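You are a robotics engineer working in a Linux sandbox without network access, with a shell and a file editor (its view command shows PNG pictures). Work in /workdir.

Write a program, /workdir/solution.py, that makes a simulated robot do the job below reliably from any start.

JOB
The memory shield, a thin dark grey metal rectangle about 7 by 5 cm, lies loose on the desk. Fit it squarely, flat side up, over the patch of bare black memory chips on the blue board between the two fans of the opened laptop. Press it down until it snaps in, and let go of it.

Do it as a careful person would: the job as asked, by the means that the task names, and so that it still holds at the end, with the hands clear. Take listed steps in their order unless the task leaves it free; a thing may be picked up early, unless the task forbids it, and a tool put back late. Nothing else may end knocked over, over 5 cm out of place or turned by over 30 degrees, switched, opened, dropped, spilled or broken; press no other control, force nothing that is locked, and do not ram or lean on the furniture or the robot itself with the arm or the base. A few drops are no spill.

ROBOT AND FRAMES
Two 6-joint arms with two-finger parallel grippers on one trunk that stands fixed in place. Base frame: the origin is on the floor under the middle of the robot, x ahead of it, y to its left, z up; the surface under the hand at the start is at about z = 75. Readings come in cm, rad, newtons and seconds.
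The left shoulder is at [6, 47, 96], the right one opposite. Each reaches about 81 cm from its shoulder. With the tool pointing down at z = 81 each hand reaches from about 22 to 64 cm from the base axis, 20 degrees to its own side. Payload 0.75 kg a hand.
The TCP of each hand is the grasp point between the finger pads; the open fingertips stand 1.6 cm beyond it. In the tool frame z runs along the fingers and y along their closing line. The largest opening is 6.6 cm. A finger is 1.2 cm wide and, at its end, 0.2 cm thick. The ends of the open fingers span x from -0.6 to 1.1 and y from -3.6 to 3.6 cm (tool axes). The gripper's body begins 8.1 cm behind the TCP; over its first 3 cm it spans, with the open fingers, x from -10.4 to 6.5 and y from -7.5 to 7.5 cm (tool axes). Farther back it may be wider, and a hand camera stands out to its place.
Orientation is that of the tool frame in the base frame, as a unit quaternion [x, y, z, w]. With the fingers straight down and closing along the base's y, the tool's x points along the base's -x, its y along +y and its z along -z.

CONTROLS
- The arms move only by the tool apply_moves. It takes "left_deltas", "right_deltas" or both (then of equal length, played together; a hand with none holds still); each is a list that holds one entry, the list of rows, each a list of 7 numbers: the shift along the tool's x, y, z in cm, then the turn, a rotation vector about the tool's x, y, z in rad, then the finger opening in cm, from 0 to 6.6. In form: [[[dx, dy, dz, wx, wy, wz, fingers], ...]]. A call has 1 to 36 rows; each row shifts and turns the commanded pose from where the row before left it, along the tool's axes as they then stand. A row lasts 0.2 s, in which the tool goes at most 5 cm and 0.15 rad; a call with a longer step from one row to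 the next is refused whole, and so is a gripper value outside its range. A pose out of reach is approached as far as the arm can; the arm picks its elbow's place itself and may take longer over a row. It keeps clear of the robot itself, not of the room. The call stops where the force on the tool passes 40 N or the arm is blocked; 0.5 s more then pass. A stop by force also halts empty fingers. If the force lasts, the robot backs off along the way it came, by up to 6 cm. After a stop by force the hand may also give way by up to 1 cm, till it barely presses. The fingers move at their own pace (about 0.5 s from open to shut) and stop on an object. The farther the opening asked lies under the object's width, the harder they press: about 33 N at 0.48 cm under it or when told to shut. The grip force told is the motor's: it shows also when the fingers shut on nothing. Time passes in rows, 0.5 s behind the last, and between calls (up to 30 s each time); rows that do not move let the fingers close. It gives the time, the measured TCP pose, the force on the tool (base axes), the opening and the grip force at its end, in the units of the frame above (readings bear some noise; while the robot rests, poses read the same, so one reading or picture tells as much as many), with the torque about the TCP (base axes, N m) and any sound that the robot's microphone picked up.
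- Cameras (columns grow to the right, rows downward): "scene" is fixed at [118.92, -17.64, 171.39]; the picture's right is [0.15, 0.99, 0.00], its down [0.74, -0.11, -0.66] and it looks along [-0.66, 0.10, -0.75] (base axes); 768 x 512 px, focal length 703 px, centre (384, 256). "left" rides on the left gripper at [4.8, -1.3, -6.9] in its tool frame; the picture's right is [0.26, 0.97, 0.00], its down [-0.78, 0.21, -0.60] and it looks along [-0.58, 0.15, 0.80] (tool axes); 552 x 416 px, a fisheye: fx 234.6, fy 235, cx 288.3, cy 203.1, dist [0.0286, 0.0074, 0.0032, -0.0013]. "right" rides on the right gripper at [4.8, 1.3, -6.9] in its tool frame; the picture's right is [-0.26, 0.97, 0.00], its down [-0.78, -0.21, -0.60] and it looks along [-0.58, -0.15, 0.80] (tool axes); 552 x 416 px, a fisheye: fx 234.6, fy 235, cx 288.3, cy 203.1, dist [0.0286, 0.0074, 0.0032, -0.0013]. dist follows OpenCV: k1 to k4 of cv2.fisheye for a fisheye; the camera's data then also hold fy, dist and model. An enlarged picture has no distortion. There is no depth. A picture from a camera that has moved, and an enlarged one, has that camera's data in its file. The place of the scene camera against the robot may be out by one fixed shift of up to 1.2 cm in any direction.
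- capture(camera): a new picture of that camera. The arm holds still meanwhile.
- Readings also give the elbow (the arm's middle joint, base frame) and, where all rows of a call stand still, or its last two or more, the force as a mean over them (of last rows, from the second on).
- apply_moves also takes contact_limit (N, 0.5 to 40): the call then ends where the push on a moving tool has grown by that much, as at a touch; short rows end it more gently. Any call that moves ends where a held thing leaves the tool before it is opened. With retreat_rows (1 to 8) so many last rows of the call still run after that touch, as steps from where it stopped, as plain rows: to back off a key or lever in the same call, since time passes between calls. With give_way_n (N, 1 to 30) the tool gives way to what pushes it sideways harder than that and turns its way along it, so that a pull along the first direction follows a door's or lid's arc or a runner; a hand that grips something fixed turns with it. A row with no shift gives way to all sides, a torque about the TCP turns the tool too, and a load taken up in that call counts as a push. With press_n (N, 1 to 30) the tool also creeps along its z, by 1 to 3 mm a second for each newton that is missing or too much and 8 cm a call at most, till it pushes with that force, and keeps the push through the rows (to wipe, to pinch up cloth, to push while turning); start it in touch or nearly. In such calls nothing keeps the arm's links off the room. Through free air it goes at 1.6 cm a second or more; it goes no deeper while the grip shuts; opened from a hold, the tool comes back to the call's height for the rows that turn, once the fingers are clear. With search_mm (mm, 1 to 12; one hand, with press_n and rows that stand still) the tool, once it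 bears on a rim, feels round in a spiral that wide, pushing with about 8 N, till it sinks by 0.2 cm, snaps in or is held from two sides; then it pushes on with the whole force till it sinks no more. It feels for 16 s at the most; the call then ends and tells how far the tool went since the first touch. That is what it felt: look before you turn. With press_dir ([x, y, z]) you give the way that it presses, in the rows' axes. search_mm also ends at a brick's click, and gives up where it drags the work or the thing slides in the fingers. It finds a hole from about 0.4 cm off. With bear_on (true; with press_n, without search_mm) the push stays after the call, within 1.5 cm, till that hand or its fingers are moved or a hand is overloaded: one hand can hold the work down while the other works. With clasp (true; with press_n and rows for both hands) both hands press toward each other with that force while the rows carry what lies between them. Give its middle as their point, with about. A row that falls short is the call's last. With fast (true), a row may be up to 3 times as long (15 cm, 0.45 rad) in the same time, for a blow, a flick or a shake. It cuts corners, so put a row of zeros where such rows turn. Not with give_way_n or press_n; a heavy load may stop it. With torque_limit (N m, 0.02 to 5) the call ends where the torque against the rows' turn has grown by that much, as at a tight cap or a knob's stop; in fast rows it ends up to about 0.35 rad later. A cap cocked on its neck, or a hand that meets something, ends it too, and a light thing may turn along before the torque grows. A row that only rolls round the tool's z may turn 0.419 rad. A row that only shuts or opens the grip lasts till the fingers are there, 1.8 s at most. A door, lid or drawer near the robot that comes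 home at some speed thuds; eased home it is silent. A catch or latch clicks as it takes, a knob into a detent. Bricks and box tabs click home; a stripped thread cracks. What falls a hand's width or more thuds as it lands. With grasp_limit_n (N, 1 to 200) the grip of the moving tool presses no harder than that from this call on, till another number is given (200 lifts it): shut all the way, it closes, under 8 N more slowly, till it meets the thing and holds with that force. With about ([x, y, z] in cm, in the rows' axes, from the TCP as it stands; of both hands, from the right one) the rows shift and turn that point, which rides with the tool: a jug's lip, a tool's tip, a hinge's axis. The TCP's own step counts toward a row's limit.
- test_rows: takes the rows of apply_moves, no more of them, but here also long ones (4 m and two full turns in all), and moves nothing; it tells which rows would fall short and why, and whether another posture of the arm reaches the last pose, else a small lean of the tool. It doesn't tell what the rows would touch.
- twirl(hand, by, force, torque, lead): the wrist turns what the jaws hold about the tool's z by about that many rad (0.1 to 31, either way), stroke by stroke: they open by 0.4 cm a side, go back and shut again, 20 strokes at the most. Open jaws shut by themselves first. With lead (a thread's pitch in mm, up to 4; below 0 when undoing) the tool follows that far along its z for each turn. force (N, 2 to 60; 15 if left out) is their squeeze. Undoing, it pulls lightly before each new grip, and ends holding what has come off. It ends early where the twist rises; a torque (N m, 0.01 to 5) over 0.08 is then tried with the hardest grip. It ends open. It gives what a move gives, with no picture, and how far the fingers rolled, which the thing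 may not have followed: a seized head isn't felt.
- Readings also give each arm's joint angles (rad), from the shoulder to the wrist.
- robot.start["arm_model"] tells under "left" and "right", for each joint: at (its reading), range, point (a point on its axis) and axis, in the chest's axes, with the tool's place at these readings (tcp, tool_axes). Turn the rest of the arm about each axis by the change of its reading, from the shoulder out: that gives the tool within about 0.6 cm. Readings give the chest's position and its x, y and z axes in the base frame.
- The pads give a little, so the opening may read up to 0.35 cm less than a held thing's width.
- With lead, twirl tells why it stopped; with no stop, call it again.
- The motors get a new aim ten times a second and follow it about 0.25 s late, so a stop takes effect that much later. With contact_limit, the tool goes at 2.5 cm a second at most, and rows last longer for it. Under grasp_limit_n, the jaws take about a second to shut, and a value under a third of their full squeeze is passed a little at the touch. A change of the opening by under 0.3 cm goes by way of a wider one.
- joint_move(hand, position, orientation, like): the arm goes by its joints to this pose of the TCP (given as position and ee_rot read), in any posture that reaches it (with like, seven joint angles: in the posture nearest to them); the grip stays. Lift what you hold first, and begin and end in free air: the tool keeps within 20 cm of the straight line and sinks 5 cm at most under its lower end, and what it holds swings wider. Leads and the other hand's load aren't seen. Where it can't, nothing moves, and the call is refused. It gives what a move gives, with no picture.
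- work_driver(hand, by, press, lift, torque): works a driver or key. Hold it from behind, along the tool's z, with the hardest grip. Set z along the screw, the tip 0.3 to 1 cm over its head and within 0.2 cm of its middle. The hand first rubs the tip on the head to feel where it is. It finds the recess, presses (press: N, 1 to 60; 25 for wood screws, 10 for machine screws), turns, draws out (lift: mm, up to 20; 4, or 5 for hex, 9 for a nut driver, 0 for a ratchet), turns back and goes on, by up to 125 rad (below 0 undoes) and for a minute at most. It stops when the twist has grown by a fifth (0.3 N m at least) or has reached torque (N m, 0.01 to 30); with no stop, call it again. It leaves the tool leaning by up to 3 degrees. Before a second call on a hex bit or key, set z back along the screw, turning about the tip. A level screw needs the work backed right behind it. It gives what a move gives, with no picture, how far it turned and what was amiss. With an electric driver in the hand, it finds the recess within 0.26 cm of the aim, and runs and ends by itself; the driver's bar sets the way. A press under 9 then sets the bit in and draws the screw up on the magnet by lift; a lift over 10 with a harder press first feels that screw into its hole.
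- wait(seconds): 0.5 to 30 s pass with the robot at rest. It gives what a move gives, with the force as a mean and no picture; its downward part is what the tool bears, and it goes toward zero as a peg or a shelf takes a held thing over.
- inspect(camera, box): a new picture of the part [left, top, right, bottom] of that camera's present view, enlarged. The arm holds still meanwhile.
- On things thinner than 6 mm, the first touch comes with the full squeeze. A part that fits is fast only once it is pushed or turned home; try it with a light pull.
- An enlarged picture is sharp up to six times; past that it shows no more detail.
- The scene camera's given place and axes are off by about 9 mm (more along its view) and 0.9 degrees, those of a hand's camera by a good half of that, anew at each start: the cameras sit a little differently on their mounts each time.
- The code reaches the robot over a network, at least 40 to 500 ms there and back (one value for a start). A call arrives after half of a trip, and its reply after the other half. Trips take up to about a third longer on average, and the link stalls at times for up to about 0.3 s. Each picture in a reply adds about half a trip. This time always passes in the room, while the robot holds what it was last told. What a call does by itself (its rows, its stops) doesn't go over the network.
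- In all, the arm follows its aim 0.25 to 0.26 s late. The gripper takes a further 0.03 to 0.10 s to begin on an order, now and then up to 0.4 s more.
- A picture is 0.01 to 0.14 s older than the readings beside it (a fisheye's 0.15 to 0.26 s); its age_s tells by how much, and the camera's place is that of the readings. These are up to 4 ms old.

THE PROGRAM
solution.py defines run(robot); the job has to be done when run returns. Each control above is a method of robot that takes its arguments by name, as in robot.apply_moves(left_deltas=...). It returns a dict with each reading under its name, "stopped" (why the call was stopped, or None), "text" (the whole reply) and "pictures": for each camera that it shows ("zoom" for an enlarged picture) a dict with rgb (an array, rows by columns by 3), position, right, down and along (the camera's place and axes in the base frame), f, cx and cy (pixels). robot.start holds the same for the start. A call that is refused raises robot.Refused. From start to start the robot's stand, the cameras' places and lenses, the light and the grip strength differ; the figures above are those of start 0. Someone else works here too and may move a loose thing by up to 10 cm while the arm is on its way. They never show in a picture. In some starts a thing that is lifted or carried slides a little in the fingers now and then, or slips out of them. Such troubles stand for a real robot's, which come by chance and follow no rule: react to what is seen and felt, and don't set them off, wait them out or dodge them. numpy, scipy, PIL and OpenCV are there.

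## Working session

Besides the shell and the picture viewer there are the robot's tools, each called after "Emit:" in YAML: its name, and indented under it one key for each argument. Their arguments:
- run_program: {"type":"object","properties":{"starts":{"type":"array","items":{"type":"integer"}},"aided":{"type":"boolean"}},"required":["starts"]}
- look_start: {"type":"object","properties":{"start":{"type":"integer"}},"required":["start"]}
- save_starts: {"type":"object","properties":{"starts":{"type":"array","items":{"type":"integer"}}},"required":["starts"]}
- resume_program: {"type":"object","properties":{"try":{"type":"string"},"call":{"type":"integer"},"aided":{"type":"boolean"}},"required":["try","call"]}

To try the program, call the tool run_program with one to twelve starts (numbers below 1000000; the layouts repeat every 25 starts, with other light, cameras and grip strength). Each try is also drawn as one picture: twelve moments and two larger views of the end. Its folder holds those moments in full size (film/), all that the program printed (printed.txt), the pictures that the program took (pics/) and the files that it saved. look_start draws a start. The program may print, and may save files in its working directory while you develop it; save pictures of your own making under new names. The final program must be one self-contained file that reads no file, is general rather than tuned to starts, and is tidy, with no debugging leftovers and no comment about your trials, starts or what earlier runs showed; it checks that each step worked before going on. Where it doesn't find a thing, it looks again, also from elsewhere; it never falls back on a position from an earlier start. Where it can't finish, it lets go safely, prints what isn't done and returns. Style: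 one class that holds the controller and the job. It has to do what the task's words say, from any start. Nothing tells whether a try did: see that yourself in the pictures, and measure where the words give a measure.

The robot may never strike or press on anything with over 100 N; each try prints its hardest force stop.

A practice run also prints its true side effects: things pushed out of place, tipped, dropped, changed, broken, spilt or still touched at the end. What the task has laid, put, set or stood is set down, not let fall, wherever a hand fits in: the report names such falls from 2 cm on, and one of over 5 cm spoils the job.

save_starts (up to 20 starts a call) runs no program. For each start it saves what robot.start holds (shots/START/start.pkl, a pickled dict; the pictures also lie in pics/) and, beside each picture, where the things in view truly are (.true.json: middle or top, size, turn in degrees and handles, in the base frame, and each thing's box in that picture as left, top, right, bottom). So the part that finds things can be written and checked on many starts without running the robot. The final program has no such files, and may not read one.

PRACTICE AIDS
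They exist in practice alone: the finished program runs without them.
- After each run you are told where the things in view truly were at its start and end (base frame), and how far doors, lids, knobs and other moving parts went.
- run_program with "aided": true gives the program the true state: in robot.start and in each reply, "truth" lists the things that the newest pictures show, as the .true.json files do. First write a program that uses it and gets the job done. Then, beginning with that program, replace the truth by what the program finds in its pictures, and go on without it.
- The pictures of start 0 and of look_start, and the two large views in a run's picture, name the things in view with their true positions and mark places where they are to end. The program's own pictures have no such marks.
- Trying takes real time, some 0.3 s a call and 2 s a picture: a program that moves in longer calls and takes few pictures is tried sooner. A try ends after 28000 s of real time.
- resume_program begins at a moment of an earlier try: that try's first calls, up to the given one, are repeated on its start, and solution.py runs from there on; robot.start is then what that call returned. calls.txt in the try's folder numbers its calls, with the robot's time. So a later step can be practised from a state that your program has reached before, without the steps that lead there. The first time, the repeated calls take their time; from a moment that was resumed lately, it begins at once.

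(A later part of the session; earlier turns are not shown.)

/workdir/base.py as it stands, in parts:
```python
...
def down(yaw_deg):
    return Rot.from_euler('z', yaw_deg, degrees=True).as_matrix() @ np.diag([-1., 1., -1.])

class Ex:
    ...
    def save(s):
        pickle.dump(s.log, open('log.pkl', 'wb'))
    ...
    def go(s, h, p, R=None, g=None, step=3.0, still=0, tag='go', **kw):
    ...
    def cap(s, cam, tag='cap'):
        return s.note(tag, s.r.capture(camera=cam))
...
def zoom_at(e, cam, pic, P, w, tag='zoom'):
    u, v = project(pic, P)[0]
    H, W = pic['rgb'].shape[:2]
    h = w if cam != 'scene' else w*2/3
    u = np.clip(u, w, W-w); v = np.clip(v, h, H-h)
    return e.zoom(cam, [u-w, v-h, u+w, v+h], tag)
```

```bash
cd /workdir; cat runs/005_start2/printed.txt; ls runs/005_start2 runs/005_start2/pics | grep -v json | tr '\n' ' '
```

```text
go left cmd [ 33.  25. 102.] got [ 32.87  24.85 101.64] rot [0.46 0.8  0.  ] F [11.2, -10.0, 5.0] w 6.57 None []
go right cmd [45.7 -1.7 84. ] got [45.58 -2.11 84.33] rot [ 0.    0.11 -0.11] F [-12.7, -15.2, 0.8] w 6.59 None []
go right cmd [45.7 -1.7 80.5] got [45.6  -2.05 80.49] rot [-0.11  0.11 -0.11] F [-18.5, -22.9, -0.2] w 6.59 None []
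go right cmd [43.7 -1.7 84. ] got [43.37 -2.42 82.12] rot [-1.62  1.13  0.  ] F [3.7, 3.7, -6.1] w 6.59 None []
go right cmd [43.7  0.3 80.5] got [ 4.372e+01 -4.000e-02  8.090e+01] rot [ 0.08 -0.24  0.16] F [-16.6, -20.8, 1.8] w 6.59 None []
go right cmd [43.7 -6.7 80.5] got [43.15 -7.17 79.06] rot [-1.3   0.97  0.16] F [19.2, 20.0, -6.2] w 6.59 None []
go right cmd [43.7 -1.7 84. ] got [43.7  -2.03 84.33] rot [-0.23 -0.11  0.46] F [-22.1, -26.9, -1.2] w 6.59 None []
go right cmd [43.7 -1.7 84. ] got [43.58 -1.96 83.87] rot [-0.24  0.08  0.4 ] F [0.7, 0.8, 2.3] w 6.59 None []
go right cmd [43.7 -3.7 80.5] got [43.19 -4.28 78.81] rot [-1.3   1.13  0.16] F [20.6, 24.9, -4.8] w 6.59 None []
go right cmd [35. -2. 84.] got [34.86 -2.5  82.47] rot [-1.26  0.57 -0.57] F [14.5, 21.4, -4.3] w 6.59 None []
go right cmd [35. -2. 84.] got [34.76 -2.65 82.59] rot [-1.62  0.49 -0.49] F [4.1, 5.5, -5.3] w 6.59 None []
go right cmd [35. -2. 84.] got [34.77 -2.63 82.63] rot [-1.54  0.41 -0.49] F [3.5, 6.2, -4.9] w 6.59 None []
go right cmd [35. -2. 81.] got [35.05 -2.16 81.7 ] rot [ 0.49 -0.97  0.08] F [2.9, 5.9, 4.8] w 6.59 None []
go right cmd [35. -2. 79.] got [35.09 -2.1  79.78] rot [ 0.49 -0.97  0.16] F [2.3, 5.8, 5.8] w 6.59 None []
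go right cmd [35.7 -1.7 81. ] got [35.46 -2.28 80.73] rot [-0.49 -0.16  0.16] F [-10.3, -14.9, -0.5] w 6.59 None []
go right cmd [43.7 -1.7 81. ] got [43.53 -2.05 81.32] rot [-0.   -0.49  0.16] F [-22.1, -26.0, 0.9] w 6.59 None []
ax0 right cmd [43.8 -1.7 81. ] got [43.6  -2.06 81.33] rot [-0.   -0.32  0.16] F [-21.5, -25.4, 0.7] w 6.59 None []
ax0 right cmd [43.9 -1.7 81. ] got [43.7  -1.97 81.35] rot [ 0.08 -0.41  0.16] F [-21.4, -25.9, 0.2] w 6.59 None []
ax0 right cmd [44.  -1.7 81. ] got [43.84 -1.89 81.29] rot [-0.08 -0.4   0.08] F [-22.2, -25.5, -0.1] w 6.59 None []
ax0 right cmd [44.1 -1.7 81. ] got [43.89 -1.87 81.24] rot [-0.08 -0.4   0.08] F [-23.1, -26.0, 0.8] w 6.59 None []
ax0 right cmd [44.2 -1.7 81. ] got [44.02 -1.9  81.37] rot [-0.08 -0.4   0.08] F [-22.8, -25.3, 0.1] w 6.59 None []
ax0 right cmd [44.3 -1.7 81. ] got [44.07 -1.89 81.35] rot [-0.08 -0.4   0.08] F [-23.8, -25.9, 0.4] w 6.59 None []
ax0 right cmd [44.4 -1.7 81. ] got [44.13 -1.86 81.38] rot [-0.08 -0.4   0.08] F [-22.9, -26.3, -0.2] w 6.59 None []
ax0 right cmd [44.5 -1.7 81. ] got [44.22 -1.9  81.34] rot [-0.08 -0.4   0.08] F [-22.0, -26.1, 0.0] w 6.59 None []
ax0 right cmd [44.4 -1.7 81. ] got [44.24 -1.89 81.35] rot [ 0.08 -0.4   0.08] F [-21.0, -23.9, 0.7] w 6.59 None []
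ax0 right cmd [44.3 -1.7 81. ] got [44.25 -1.89 81.29] rot [ 0.08 -0.4   0.08] F [9.9, 11.9, 3.5] w 6.59 None []
ax0 right cmd [44.2 -1.7 81. ] got [44.16 -1.95 81.07] rot [-0.08 -0.24  0.08] F [10.7, 12.9, 2.7] w 6.59 None []
ax0 right cmd [44.1 -1.7 81. ] got [44.04 -2.13 80.6 ] rot [-0.4  -0.08  0.08] F [14.7, 17.7, 0.8] w 6.59 None []
ax0 right cmd [44.  -1.7 81. ] got [44.01 -2.13 80.57] rot [-0.41  0.08  0.16] F [4.4, 4.6, -1.0] w 6.59 None []
ax0 right cmd [43.9 -1.7 81. ] got [43.87 -2.19 80.31] rot [-0.65  0.16  0.16] F [17.2, 18.7, -0.7] w 6.59 None []
ax0 right cmd [43.8 -1.7 81. ] got [43.79 -2.24 80.07] rot [-0.81  0.32  0.16] F [18.6, 21.8, -1.1] w 6.59 None []
ax0 right cmd [43.7 -1.7 81. ] got [43.63 -2.25 79.89] rot [-0.89  0.41  0.16] F [20.8, 22.2, -2.0] w 6.59 None []
ax0 right cmd [43.6 -1.7 81. ] got [43.4  -2.38 79.49] rot [-1.3   0.65  0.16] F [23.4, 26.7, -4.2] w 6.59 None []
ax0 right cmd [43.5 -1.7 81. ] got [43.27 -2.39 79.32] rot [-1.38  0.89  0.16] F [23.3, 27.6, -3.8] w 6.59 None []
ax0 right cmd [43.4 -1.7 81. ] got [43.26 -2.4  79.31] rot [-1.38  0.89  0.16] F [23.3, 26.2, -4.1] w 6.59 None []
ax0 right cmd [43.3 -1.7 81. ] got [43.09 -2.41 79.26] rot [-1.38  0.89  0.16] F [24.1, 27.9, -5.1] w 6.59 None []
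ax1 right cmd [43.3 -1.6 81. ] got [43.04 -2.39 79.23] rot [-1.38  0.89  0.16] F [14.5, 16.2, -5.7] w 6.59 None []
ax1 right cmd [43.3 -1.5 81. ] got [42.96 -2.36 79.26] rot [-1.54  0.89  0.16] F [-6.6, -8.5, -6.0] w 6.59 None []
ax1 right cmd [43.3 -1.4 81. ] got [43.03 -2.19 79.57] rot [-1.3   0.81  0.16] F [-8.6, -10.8, -4.6] w 6.59 None []
ax1 right cmd [43.3 -1.3 81. ] got [43.06 -2.04 79.84] rot [-1.05  0.57  0.16] F [-9.7, -15.0, -4.5] w 6.59 None []
ax1 right cmd [43.3 -1.2 81. ] got [43.23 -1.82 80.38] rot [-0.57  0.24  0.16] F [-14.3, -17.6, -2.6] w 6.59 None []
ax1 right cmd [43.3 -1.1 81. ] got [43.3  -1.68 80.65] rot [-0.49  0.    0.16] F [-17.3, -21.5, -0.6] w 6.59 None []
ax1 right cmd [43.3 -1.  81. ] got [43.33 -1.54 80.96] rot [-0.16 -0.16  0.16] F [-18.8, -24.9, -1.0] w 6.59 None []
ax1 right cmd [43.3 -0.9 81. ] got [43.38 -1.35 81.31] rot [ 0.08 -0.24  0.16] F [-20.1, -25.8, 1.6] w 6.59 None []
ax1 right cmd [43.3 -1.  81. ] got [43.35 -1.32 81.31] rot [ 0.08 -0.41  0.16] F [-10.2, -13.9, 1.8] w 6.59 None []
ax1 right cmd [43.3 -1.1 81. ] got [43.35 -1.31 81.3 ] rot [ 0.08 -0.41  0.16] F [1.5, 0.6, 3.2] w 6.59 None []
ax1 right cmd [43.3 -1.2 81. ] got [43.35 -1.32 81.18] rot [ 0.08 -0.41  0.16] F [9.9, 11.4, 2.9] w 6.59 None []
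ax1 right cmd [43.3 -1.3 81. ] got [43.18 -1.53 80.55] rot [-0.32  0.    0.16] F [12.7, 16.7, 0.6] w 6.59 None []
ax1 right cmd [43.3 -1.4 81. ] got [43.08 -1.79 80.13] rot [-0.65  0.32  0.08] F [16.6, 21.9, -1.1] w 6.59 None []
ax1 right cmd [43.3 -1.5 81. ] got [43.07 -1.8  80.12] rot [-0.65  0.32  0.08] F [15.1, 21.7, -0.4] w 6.59 None []
ax1 right cmd [43.3 -1.6 81. ] got [42.89 -2.03 79.52] rot [-1.21  0.73  0.08] F [20.5, 25.7, -3.5] w 6.59 None []
ax1 right cmd [43.3 -1.7 81. ] got [42.94 -2.12 79.51] rot [-1.21  0.73  0.08] F [20.5, 26.6, -3.4] w 6.59 None []
ax1 right cmd [43.3 -1.8 81. ] got [42.85 -2.28 79.15] rot [-1.38  0.89  0.16] F [24.0, 29.0, -4.4] w 6.59 None []
ax1 right cmd [43.3 -1.9 81. ] got [42.91 -2.37 79.19] rot [-1.38  0.89  0.16] F [22.5, 28.8, -5.2] w 6.59 None []
ax1 right cmd [43.3 -2.  81. ] got [42.88 -2.49 79.18] rot [-1.38  0.89  0.16] F [22.5, 27.6, -5.1] w 6.59 None []
ax1 right cmd [43.3 -2.1 81. ] got [42.86 -2.59 79.18] rot [-1.38  0.89  0.16] F [22.5, 28.2, -4.3] w 6.59 None []
ax2 right cmd [43.3 -2.1 81.1] got [42.87 -2.62 79.19] rot [-1.38  0.89  0.16] F [15.4, 19.2, -5.9] w 6.59 None []
ax2 right cmd [43.3 -2.1 81.2] got [42.87 -2.65 79.42] rot [-1.38  0.89  0.16] F [22.7, 27.4, -4.4] w 6.59 None []
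ax2 right cmd [43.3 -2.1 81.3] got [42.83 -2.71 79.44] rot [-1.46  0.97  0.08] F [-1.0, -1.3, -5.7] w 6.59 None []
ax2 right cmd [43.3 -2.1 81.4] got [42.85 -2.7  79.48] rot [-1.38  0.89  0.16] F [9.7, 13.0, -6.6] w 6.59 None []
ax2 right cmd [43.3 -2.1 81.5] got [42.83 -2.7  79.51] rot [-1.46  0.97  0.08] F [5.0, 5.6, -7.5] w 6.59 None []
ax2 right cmd [43.3 -2.1 81.6] got [42.81 -2.73 79.55] rot [-1.46  0.97  0.08] F [5.0, 6.2, -7.6] w 6.59 None []
ax2 right cmd [43.3 -2.1 81.7] got [42.85 -2.71 79.67] rot [-1.46  0.97  0.08] F [10.2, 12.9, -7.5] w 6.59 None []
ax2 right cmd [43.3 -2.1 81.8] got [42.84 -2.73 79.71] rot [-1.46  0.97  0.08] F [6.3, 6.8, -8.1] w 6.59 None []
ax2 right cmd [43.3 -2.1 81.7] got [42.84 -2.72 79.74] rot [-1.46  0.97  0.08] F [6.0, 6.7, -7.1] w 6.59 None []
ax2 right cmd [43.3 -2.1 81.6] got [42.85 -2.71 79.77] rot [-1.46  0.97  0.08] F [8.9, 11.9, -5.0] w 6.59 None []
ax2 right cmd [43.3 -2.1 81.5] got [42.85 -2.72 79.8 ] rot [-1.46  0.97  0.16] F [9.0, 10.1, -5.2] w 6.59 None []
ax2 right cmd [43.3 -2.1 81.4] got [42.86 -2.7  79.82] rot [-1.38  0.89  0.16] F [7.8, 9.4, -3.7] w 6.59 None []
ax2 right cmd [43.3 -2.1 81.3] got [42.88 -2.69 79.85] rot [-1.38  0.89  0.16] F [4.2, 5.4, -2.9] w 6.59 None []
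ax2 right cmd [43.3 -2.1 81.2] got [42.96 -2.58 79.86] rot [-1.13  0.65  0.16] F [19.5, 23.1, -3.1] w 6.59 None []
ax2 right cmd [43.3 -2.1 81.1] got [42.94 -2.62 79.78] rot [-1.13  0.65  0.16] F [19.8, 23.6, -2.7] w 6.59 None []
ax2 right cmd [43.3 -2.1 81. ] got [42.94 -2.62 79.78] rot [-1.13  0.65  0.16] F [8.8, 10.4, -2.4] w 6.59 None []
ax2 right cmd [43.3 -2.1 80.9] got [42.95 -2.62 79.8 ] rot [-1.05  0.57  0.16] F [8.0, 9.7, -2.3] w 6.59 None []
ax2 right cmd [43.3 -2.1 80.8] got [42.99 -2.58 79.81] rot [-0.89  0.57  0.16] F [6.3, 9.4, -2.4] w 6.59 None []
ax2 right cmd [43.3 -2.1 80.7] got [43.04 -2.51 79.8 ] rot [-0.73  0.41  0.16] F [7.1, 8.3, -1.6] w 6.59 None []
ax2 right cmd [43.3 -2.1 80.6] got [43.04 -2.5  79.82] rot [-0.73  0.41  0.16] F [-1.2, -0.5, -1.9] w 6.59 None []
runs/005_start2: calls.txt film film.png log.pkl pics printed.txt solution.py  runs/005_start2/pics: 000_left.png 000_right.png 000_scene.png 003_right.png 004_zoom.png 005_zoom.png 006_zoom.png 009_right.png 010_zoom.png 011_zoom.png 012_zoom.png 014_right.png 015_zoom.png 017_zoom.png 018_zoom.png 020_right.png 021_zoom.png 022_zoom.png 023_zoom.png 025_right.png 026_zoom.png 027_zoom.png 029_zoom.png 033_right.png 034_zoom.png 035_zoom.png 036_zoom.png 038_right.png 039_zoom.png 040_zoom.png 041_zoom.png 046_right.png 047_zoom.png 050_right.png 051_zoom.png 053_right.png 054_zoom.png 
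```

View /workdir/runs/005_start2/film.png

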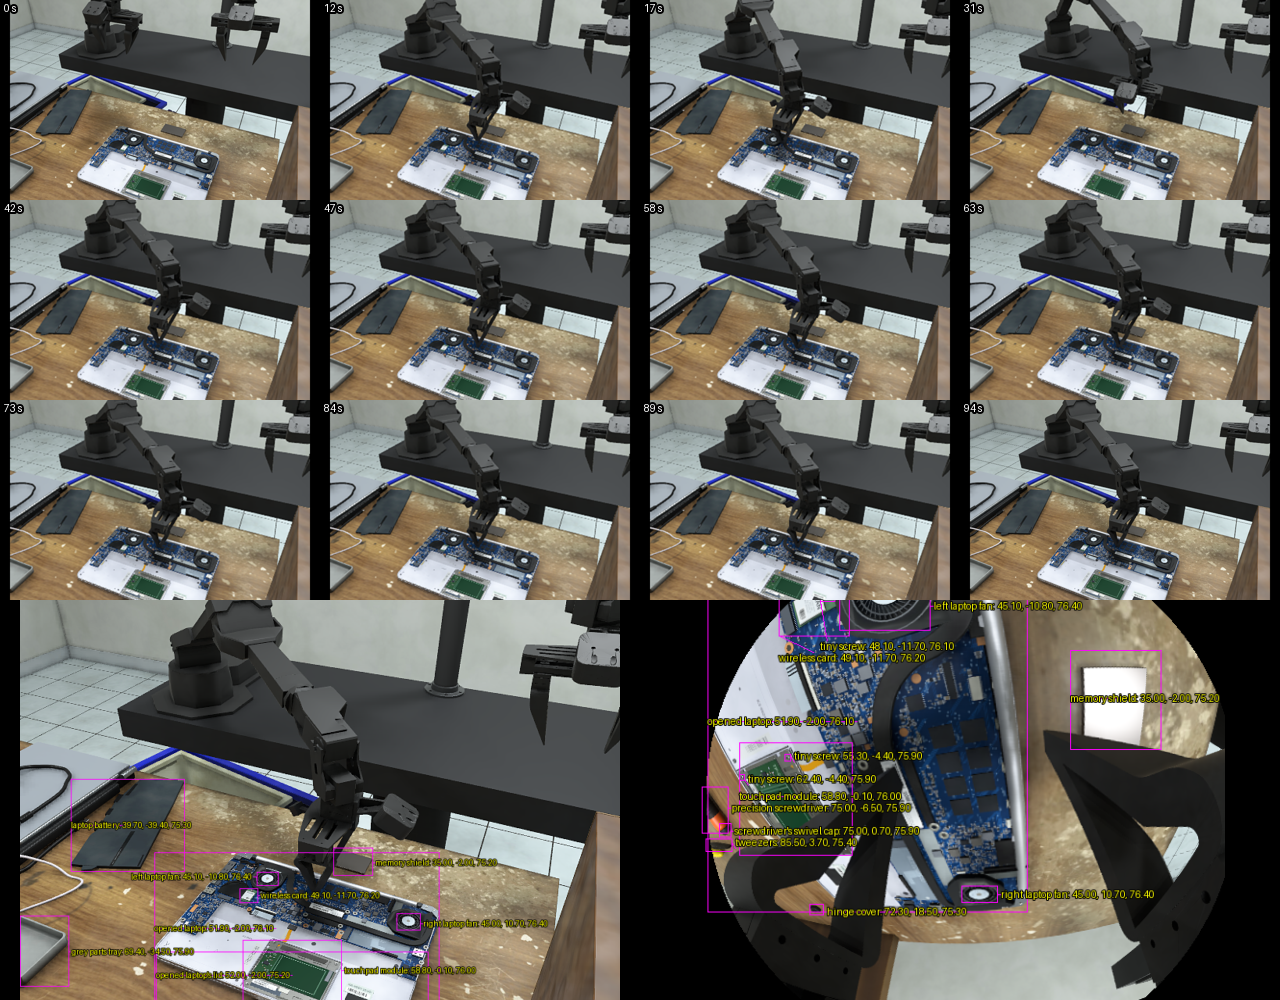

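```bash
cd /workdir; cat > sheet.py <<'E'
import cv2,numpy as np,sys
def sheet(files,out,cols=3,w=552):
    ims=[]
    for f in files:
        i=cv2.imread(f) if isinstance(f,str) else f
        s=w/max(i.shape[:2]); i=cv2.resize(i,None,fx=s,fy=s,interpolation=cv2.INTER_AREA if s<1 else cv2.INTER_CUBIC)
        if isinstance(f,str): cv2.putText(i,f.split('/')[-1],(3,14),0,0.5,(0,255,255),1)
        ims.append(i)
    h=max(i.shape[0] for i in ims)
    ims=[np.pad(i,((0,h-i.shape[0]),(0,w-i.shape[1]),(0,0))) for i in ims]
    while len(ims)%cols: ims.append(np.zeros_like(ims[0]))
    cv2.imwrite(out,np.vstack([np.hstack(ims[k:k+cols]) for k in range(0,len(ims),cols)]))
if __name__=='__main__':
    sheet(sys.argv[4:],sys.argv[1],int(sys.argv[2]),int(sys.argv[3]))
E
P=runs/005_start2/pics; python3 sheet.py v/a.png 3 552 $P/010_zoom.png $P/011_zoom.png $P/012_zoom.png $P/021_zoom.png $P/022_zoom.png $P/023_zoom.png;  python3 sheet.py v/b.png 3 552 $P/009_right.png $P/020_right.png $P/038_right.png $P/053_right.png $P/047_zoom.png $P/054_zoom.png
```

```text
(no output)
```

View /workdir/v/a.png

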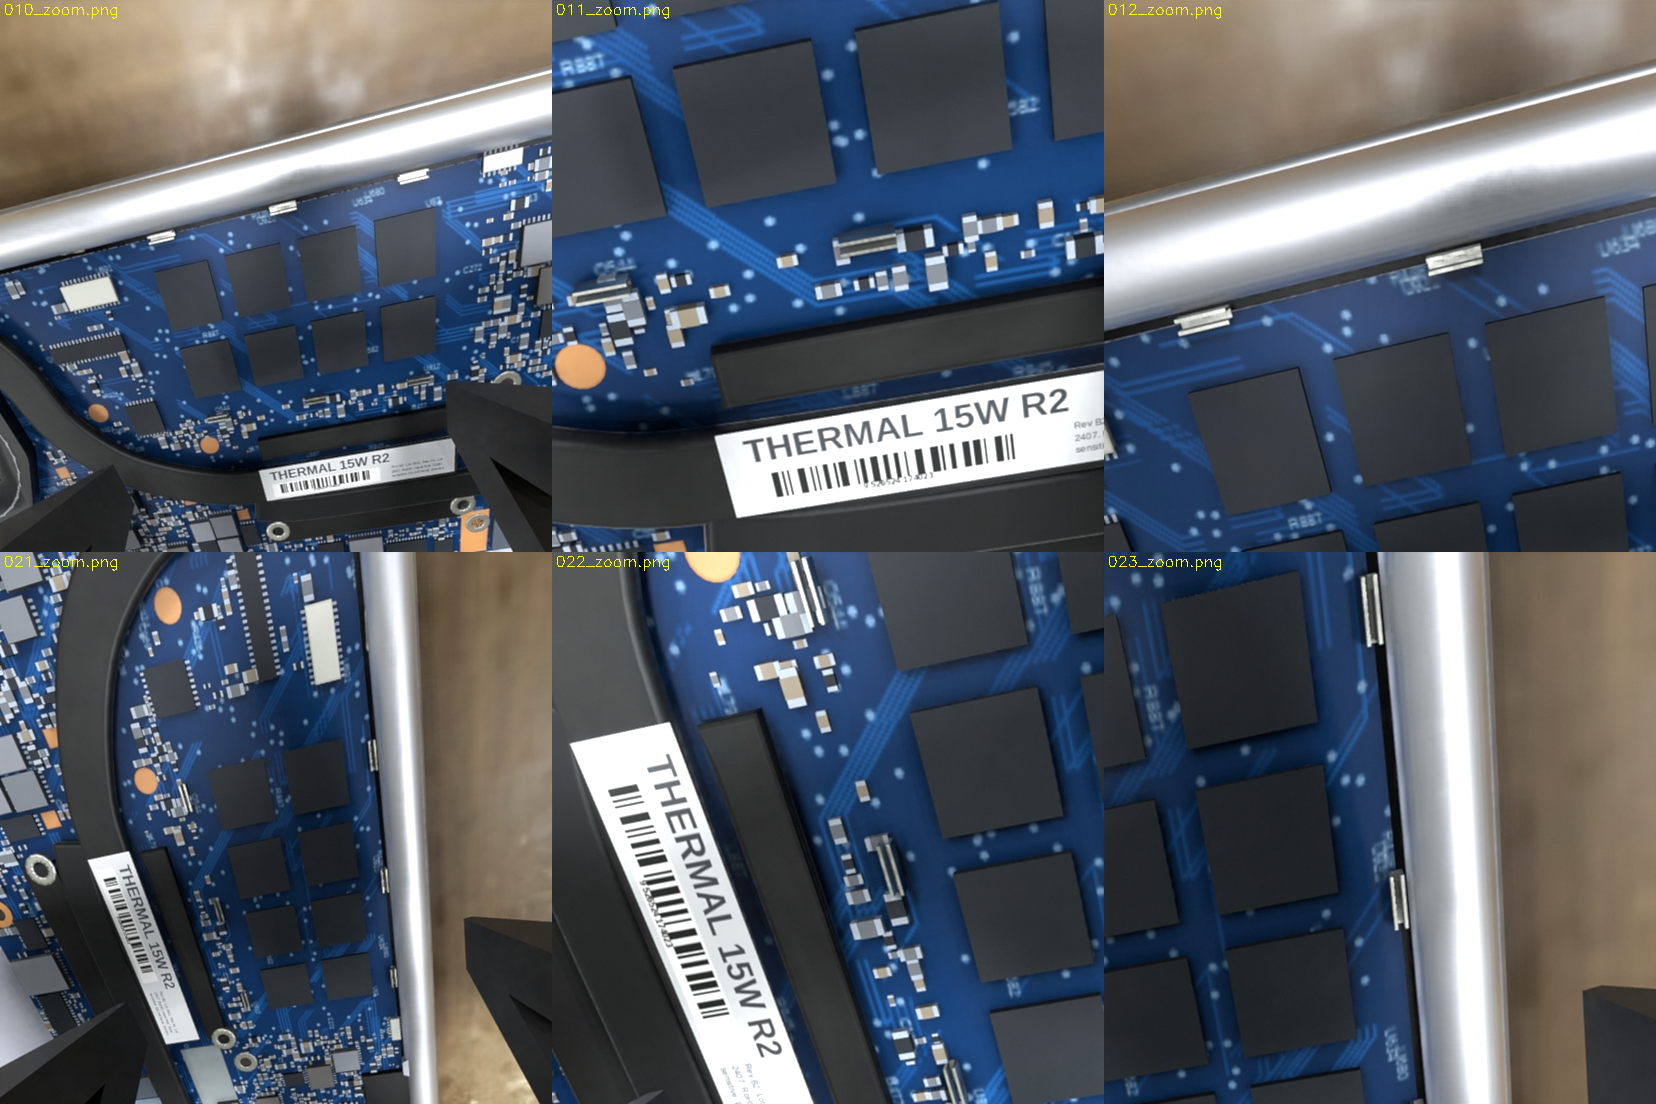

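View /workdir/v/b.png

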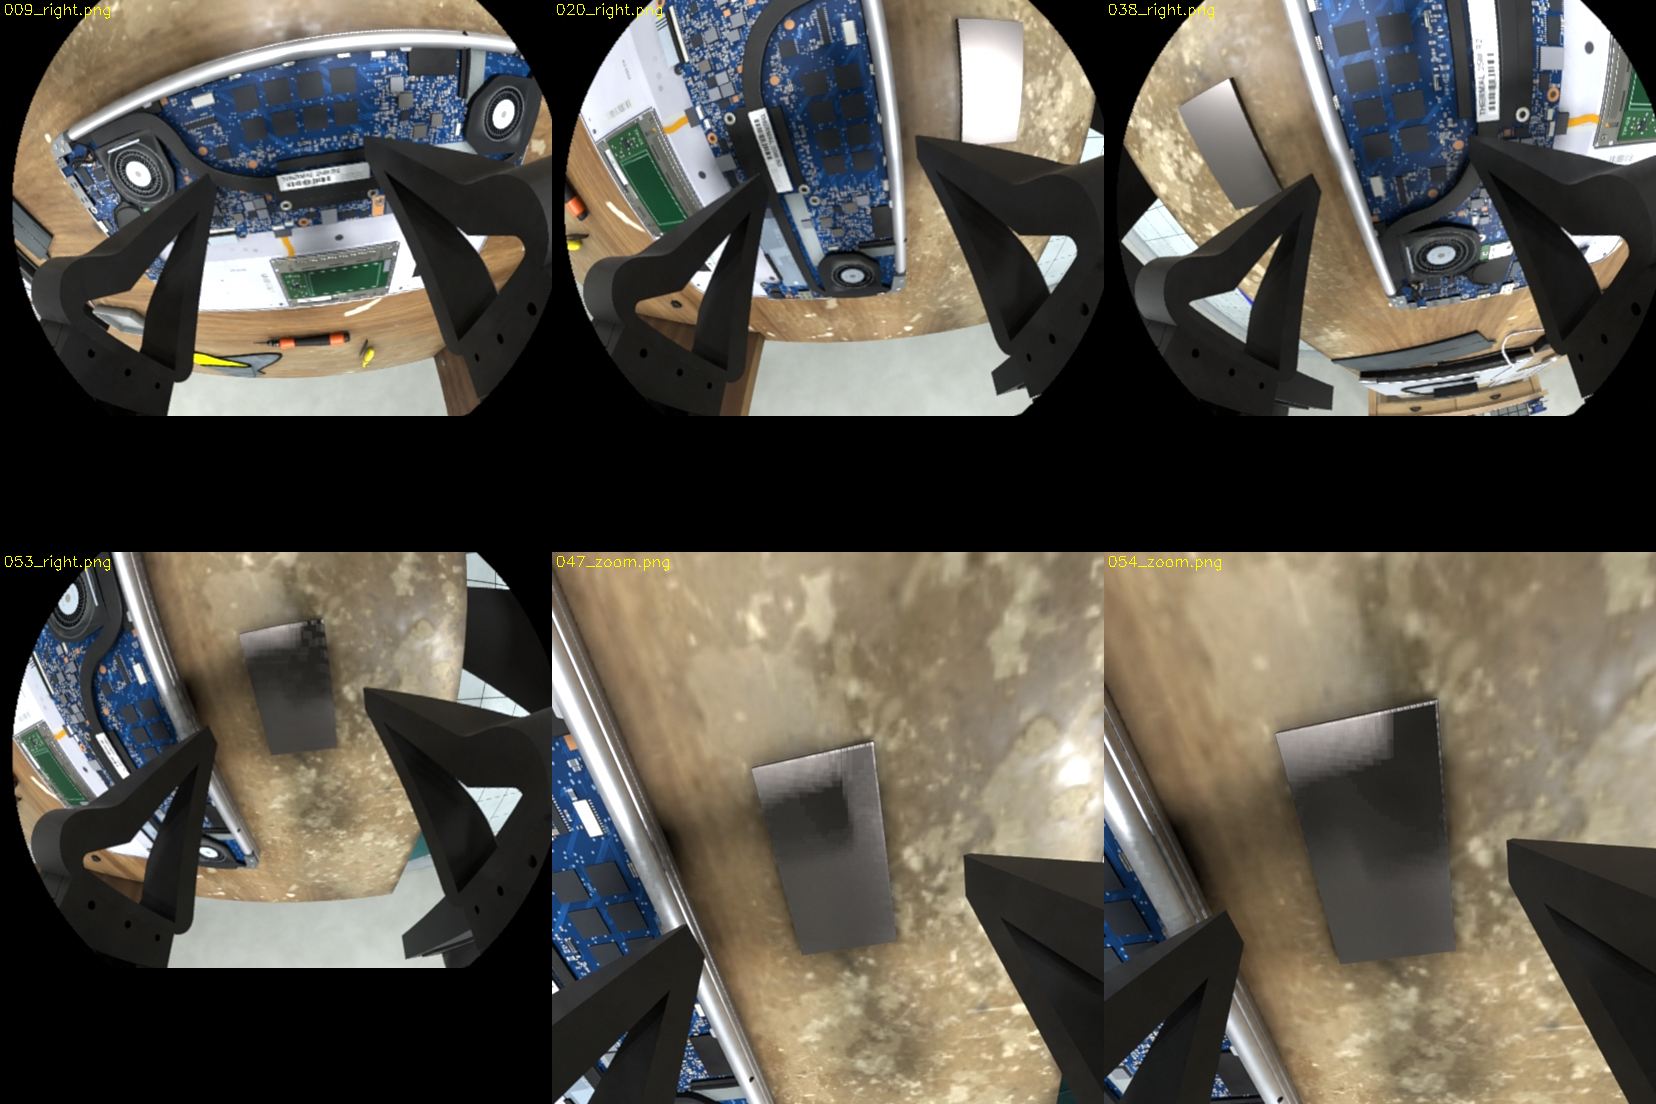

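```bash
cd /workdir; cat base.py > solution.py; cat >> solution.py <<'E'

def lean(yaw, tilt):
    return down(yaw) @ Rot.from_euler('y', tilt, degrees=True).as_matrix()

def run(robot):
    e = Ex(robot)
    T = {t['name']: t for t in robot.start['truth']}
    sh = np.array(T['memory shield']['centre']); site = sh + [8.7, 0.3, 1]
    e.go('left', [33, 27, 102])
    mid = site + [-3, 0, 0]
    def look(h, yaw, tilt, target, dist):
        R = lean(yaw, tilt)
        ray = np.array([-0.15, -0.1 if h == 'right' else 0.1, 1.0]); ray /= np.linalg.norm(ray)
        cam = np.array([4.8, 1.3 if h == 'right' else -1.3, -6.9])
        p = target - R @ (cam + ray*dist)
        e.go(h, p, R, still=4)
        pic = e.cap(h)['pictures'][h]
        zoom_at(e, h, pic, target, 130)
        zoom_at(e, h, pic, site, 70)
    for yaw, tilt, d in ((0, 0, 17), (0, -25, 17), (50, -25, 17), (50, -45, 20), (90, -40, 20), (90, -15, 16), (130, 0, 16), (130, -20, 18), (50, 0, 16), (0, -45, 21), (-40, -20, 18), (-80, -10, 17)):
        look('right', yaw, tilt, mid, d)
    e.go('right', [35, -10, 92], down(0)); e.go('right', [33, -27, 100], down(0))
    for yaw, tilt, d in ((0, -20, 17), (-50, -40, 19), (-90, -40, 20), (-130, -20, 17)):
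        look('left', yaw, tilt, mid, d)
    e.save()
E
```

```text
(no output)
```

Emit:
run_program:
  starts: [1]
  aided: true

```text
start 1: the program ran to its end; ended at 52 s after 67 calls; force stops 0; side effects: none; picture: runs/006_start1/film.png
truly, at the start (base frame, cm): opened laptop middle [46.9, -2.0, 76.1], turned 90.0 degrees; right laptop fan middle [40.0, 10.7, 76.4], turned to -0.0 degrees (shut 0.0, open 360.0); memory shield middle [30.0, -2.0, 75.2], turned -90.0 degrees; left laptop fan middle [40.1, -10.8, 76.4], turned to -0.0 degrees (shut 0.0, open 360.0); wireless card middle [44.1, -11.7, 76.2], turned 90.0 degrees; opened laptop's lid middle [47.0, -2.0, 75.2], turned to -0.0 degrees (shut 0.0, open 130.0); touchpad module middle [53.8, -0.1, 76.0], turned 90.0 degrees; laptop battery middle [34.7, -39.4, 75.3], turned -166.0 degrees; drive's plug middle [39.7, -47.1, 75.4], turned -180.0 degrees
truly, at the end (base frame, cm): opened laptop middle [46.9, -2.0, 76.1], turned 90.0 degrees; memory shield middle [30.0, -2.0, 75.2], turned -90.0 degrees; left laptop fan middle [40.1, -10.8, 76.4], turned to -0.0 degrees (shut 0.0, open 360.0); opened laptop's lid middle [47.0, -2.0, 75.2], turned to -0.0 degrees (shut 0.0, open 130.0); right laptop fan middle [40.0, 10.7, 76.4], turned to -0.0 degrees (shut 0.0, open 360.0); wireless card middle [44.1, -11.7, 76.2], turned 90.0 degrees; tiny screw middle [50.3, -4.4, 75.9], turned 90.0 degrees; touchpad module middle [53.8, -0.1, 76.0], turned 90.0 degrees; precision screwdriver middle [70.0, -6.5, 75.9], turned -90.0 degrees; laptop battery middle [34.7, -39.4, 75.3], turned -166.0 degrees; drive's plug middle [39.7, -47.1, 75.4], turned -180.0 degrees
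truly, parts that move: right laptop fan turns from 0 (shut) to 360 (open) degrees: -0 at the start, -0 to -0 on the way, -0 at the end; left laptop fan turns from 0 (shut) to 360 (open) degrees: -0 at the start, -0 to -0 on the way, -0 at the end; opened laptop's lid turns from 0 (shut) to 130 (open) degrees: -0 at the start, -0 to -0 on the way, -0 at the end; screwdriver's swivel cap turns from 0 (shut) to 360 (open) degrees: -0 at the start, -0 to -0 on the way, -0 at the end; tweezers leaf turns from 0 (shut) to 4 (open) degrees: -0 at the start, -0 to -0 on the way, -0 at the end
go left cmd [ 33.  27. 102.] got [ 33.11  26.7  101.68] rot [0.34 0.92 0.  ] F [13.2, -10.6, 4.9] w 6.6 None []
go right cmd [37.99 -1.33 86.03] got [38.1  -1.48 86.26] rot [0.   0.   0.11] F [-13.6, -21.4, -1.9] w 6.6 None []
go right cmd [33.62 -1.33 86.08] got [33.73 -1.64 84.52] rot [-1.59  0.51 -0.24] F [7.7, 15.9, -4.4] w 6.6 None []
go right cmd [34.08 -3.05 86.08] got [33.96 -3.25 84.79] rot [-1.42  0.65  0.06] F [8.4, 15.0, -5.7] w 6.6 None []
go right cmd [30.22 -7.19 86.55] got [31.44 -6.33 85.5 ] rot [-5.06  3.62 -0.28] F [7.1, 12.8, -6.5] w 6.6 None []
go right cmd [35.03 -8.5  87.18] got [31.73 -6.69 85.28] rot [ -2.26   0.66 -33.79] F [1.7, 5.1, -6.9] w 6.6 None []
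go right cmd [35.43 -1.63 85.38] got [36.07 -0.81 85.06] rot [ -0.38   0.3  -33.8 ] F [-10.3, -15.3, -0.2] w 6.6 None []
go right cmd [ 3.392e+01 -1.000e-02  8.505e+01] got [35.98  1.29 84.56] rot [ -0.32   0.41 -34.16] F [-12.3, -20.3, -0.6] w 6.6 None []
go right cmd [36.42 -3.29 87.1 ] got [35.84 -2.92 84.91] rot [ -2.35   0.81 -33.79] F [13.4, 16.8, -4.1] w 6.6 None []
go right cmd [37.06  0.34 85.05] got [38.66 -0.09 84.57] rot [ -0.3    0.37 -33.45] F [-15.4, -21.9, -0.9] w 6.6 None []
go right cmd [27.17 -0.93 87.14] got [29.89  4.41 88.07] rot [  1.25   0.64 -33.72] F [-5.0, -27.7, 7.2] w 6.6 None []
go right cmd [34.71 -0.26 87.1 ] got [29.88  4.42 88.1 ] rot [-13.53 -19.87   5.99] F [-5.2, -26.3, 7.0] w 6.6 None []
go right cmd [36.16 -2.18 86.28] got [31.27  2.13 85.46] rot [-16.86 -19.28   6.95] F [4.0, 17.4, -1.5] w 6.6 None []
go right cmd [ 35. -10.  92.] got [28.69 -3.92 92.41] rot [-16.66 -19.43   6.71] F [6.7, 22.1, -1.0] w 6.6 None []
go right cmd [ 33. -27. 100.] got [ 25.26 -18.19 104.47] rot [-15.37 -19.53   6.59] F [4.0, 14.3, 2.3] w 6.6 None []
go left cmd [34.49 -2.07 86.22] got [34.6  -1.97 86.65] rot [-0.45 -0.04 -0.08] F [-9.5, 24.1, -0.9] w 6.6 None []
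go left cmd [31.37  2.57 86.52] got [31.36  2.61 85.55] rot [1.2  0.13 0.05] F [6.7, -16.3, -7.5] w 6.6 None []
go left cmd [35.03  5.1  87.18] got [34.81  5.16 87.68] rot [-0.2 -0.  -0. ] F [-12.5, 9.9, 1.8] w 6.6 None []
go left cmd [36.19 -0.53 86.22] got [36.27 -0.46 86.63] rot [-0.1  -0.04  0.54] F [-16.4, 20.0, -0.8] w 6.6 None []
```

```bash
cd /workdir; python3 - <<'E'
import pickle
L=pickle.load(open('runs/006_start1/log.pkl','rb'))
for i,(t,r) in enumerate(L):
    if t=='go':
        print(i,r['right_joint angles'],[l for l in r['text'].split('\n') if not l.startswith(('left_','right_','time','chest'))])
print(L[1][1].keys(), L[2][1].keys(), L[3][1].keys())
E
python3 sheet.py v/a.png 6 300 $(ls runs/006_start1/pics/*zoom.png)
```

```text
0 [0.88, 0.147, 0.0, 1.452, 0.002, 1.552, 0.878] ["left joints allow a turn about the tool's z of: [3.665, -2.269]"]
1 [0.956, 0.834, 0.0, 0.922, 0.0, 1.386, 0.955] ["right joints allow a turn about the tool's z of: [2.094, -4.014]"]
5 [1.169, 0.656, 0.0, 1.379, -0.48, 1.014, 1.407] ["right joints allow a turn about the tool's z of: [1.571, -4.363]"]
9 [1.028, 0.48, 0.0, 1.682, -0.124, 0.578, 0.241] ["right joints allow a turn about the tool's z of: [2.793, -3.316]"]
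13 [1.066, 0.312, 0.0, 2.063, -0.927, 0.166, 1.072] ["right hand out of reach, approached as far as the arm can: row 3 (row 3: the arm can't take that pose from this posture; short by 1.5 cm and 0.087 rad)", "right joints allow a turn about the tool's z of: [1.92, -4.189]"]
17 [1.011, 0.311, 0.0, 2.066, -0.19, 0.108, 0.211] ["right hand out of reach, approached as far as the arm can: row 2 (row 2: the arm can't take that pose from this posture; short by 0.7 cm and 0.105 rad)", "right joints allow a turn about the tool's z of: [2.967, -3.316]"]
21 [0.993, 0.639, 0.0, 1.349, -0.002, 0.901, 0.014] ["right joints allow a turn about the tool's z of: [2.967, -2.967]"]
25 [1.014, 0.915, 0.0, 0.824, 0.003, 1.41, -0.66] ["right joints allow a turn about the tool's z of: [3.665, -2.269]"]
29 [0.885, 0.613, 0.0, 1.415, 0.307, 0.93, -0.951] ["right joints allow a turn about the tool's z of: [4.014, -2.094]"]
33 [0.962, 0.934, 0.0, 0.787, 0.003, 1.429, 0.67] ["right joints allow a turn about the tool's z of: [2.269, -3.665]"]
37 [1.367, 1.213, 0.0, 0.309, -0.744, 1.857, 1.829] ["right joints allow a turn about the tool's z of: [0.0, 0.0]"]
41 [1.367, 1.213, 0.0, 0.309, -0.744, 1.859, 1.829] ['right hand out of reach, approached as far as the arm can: row 1 (row 1: joint 2 at its end (1 is at the shoulder); short by 1.0 cm and 0.122 rad)', "right joints allow a turn about the tool's z of: [1.222, -4.887]"]
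45 [1.272, 1.21, 0.0, 0.332, -0.534, 1.888, 2.471] ["right joints allow a turn about the tool's z of: [0.524, -5.411]"]
49 [1.253, 0.592, 0.0, 1.218, -0.421, 1.494, 1.203] ["right joints allow a turn about the tool's z of: [1.745, -4.189]"]
50 [1.218, 0.002, 0.0, 1.681, -0.417, 1.574, 1.122] ["right joints allow a turn about the tool's z of: [1.92, -4.189]"]
51 [1.216, -0.002, 0.0, 1.684, -0.417, 1.576, 1.122] ["left joints allow a turn about the tool's z of: [4.189, -1.745]"]
55 [1.216, -0.003, 0.0, 1.686, -0.417, 1.578, 1.122] ["left joints allow a turn about the tool's z of: [4.014, -2.094]"]
59 [1.215, -0.003, 0.0, 1.688, -0.417, 1.578, 1.122] ["left joints allow a turn about the tool's z of: [1.396, -4.538]"]
63 [1.215, -0.005, 0.0, 1.688, -0.417, 1.578, 1.122] ["left joints allow a turn about the tool's z of: [1.571, -4.538]"]
dict_keys(['stopped', 'text', 'time_s', 'left_position', 'left_ee_rot', 'left_force', 'left_mean force', 'left_torque', 'left_grip_width', 'left_finger_force', 'left_joint angles', 'left_elbow', 'right_position', 'right_ee_rot', 'right_force', 'right_mean force', 'right_torque', 'right_grip_width', 'right_finger_force', 'right_joint angles', 'right_elbow', "right joints allow a turn about the tool's z of", 'chest position', 'chest axes', 'truth', 'pictures']) dict_keys(['stopped', 'text', 'taken', 'truth', 'pictures']) dict_keys(['stopped', 'text', '1.42 times; it has an f, cx and cy of its own', 'truth', 'pictures'])
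```

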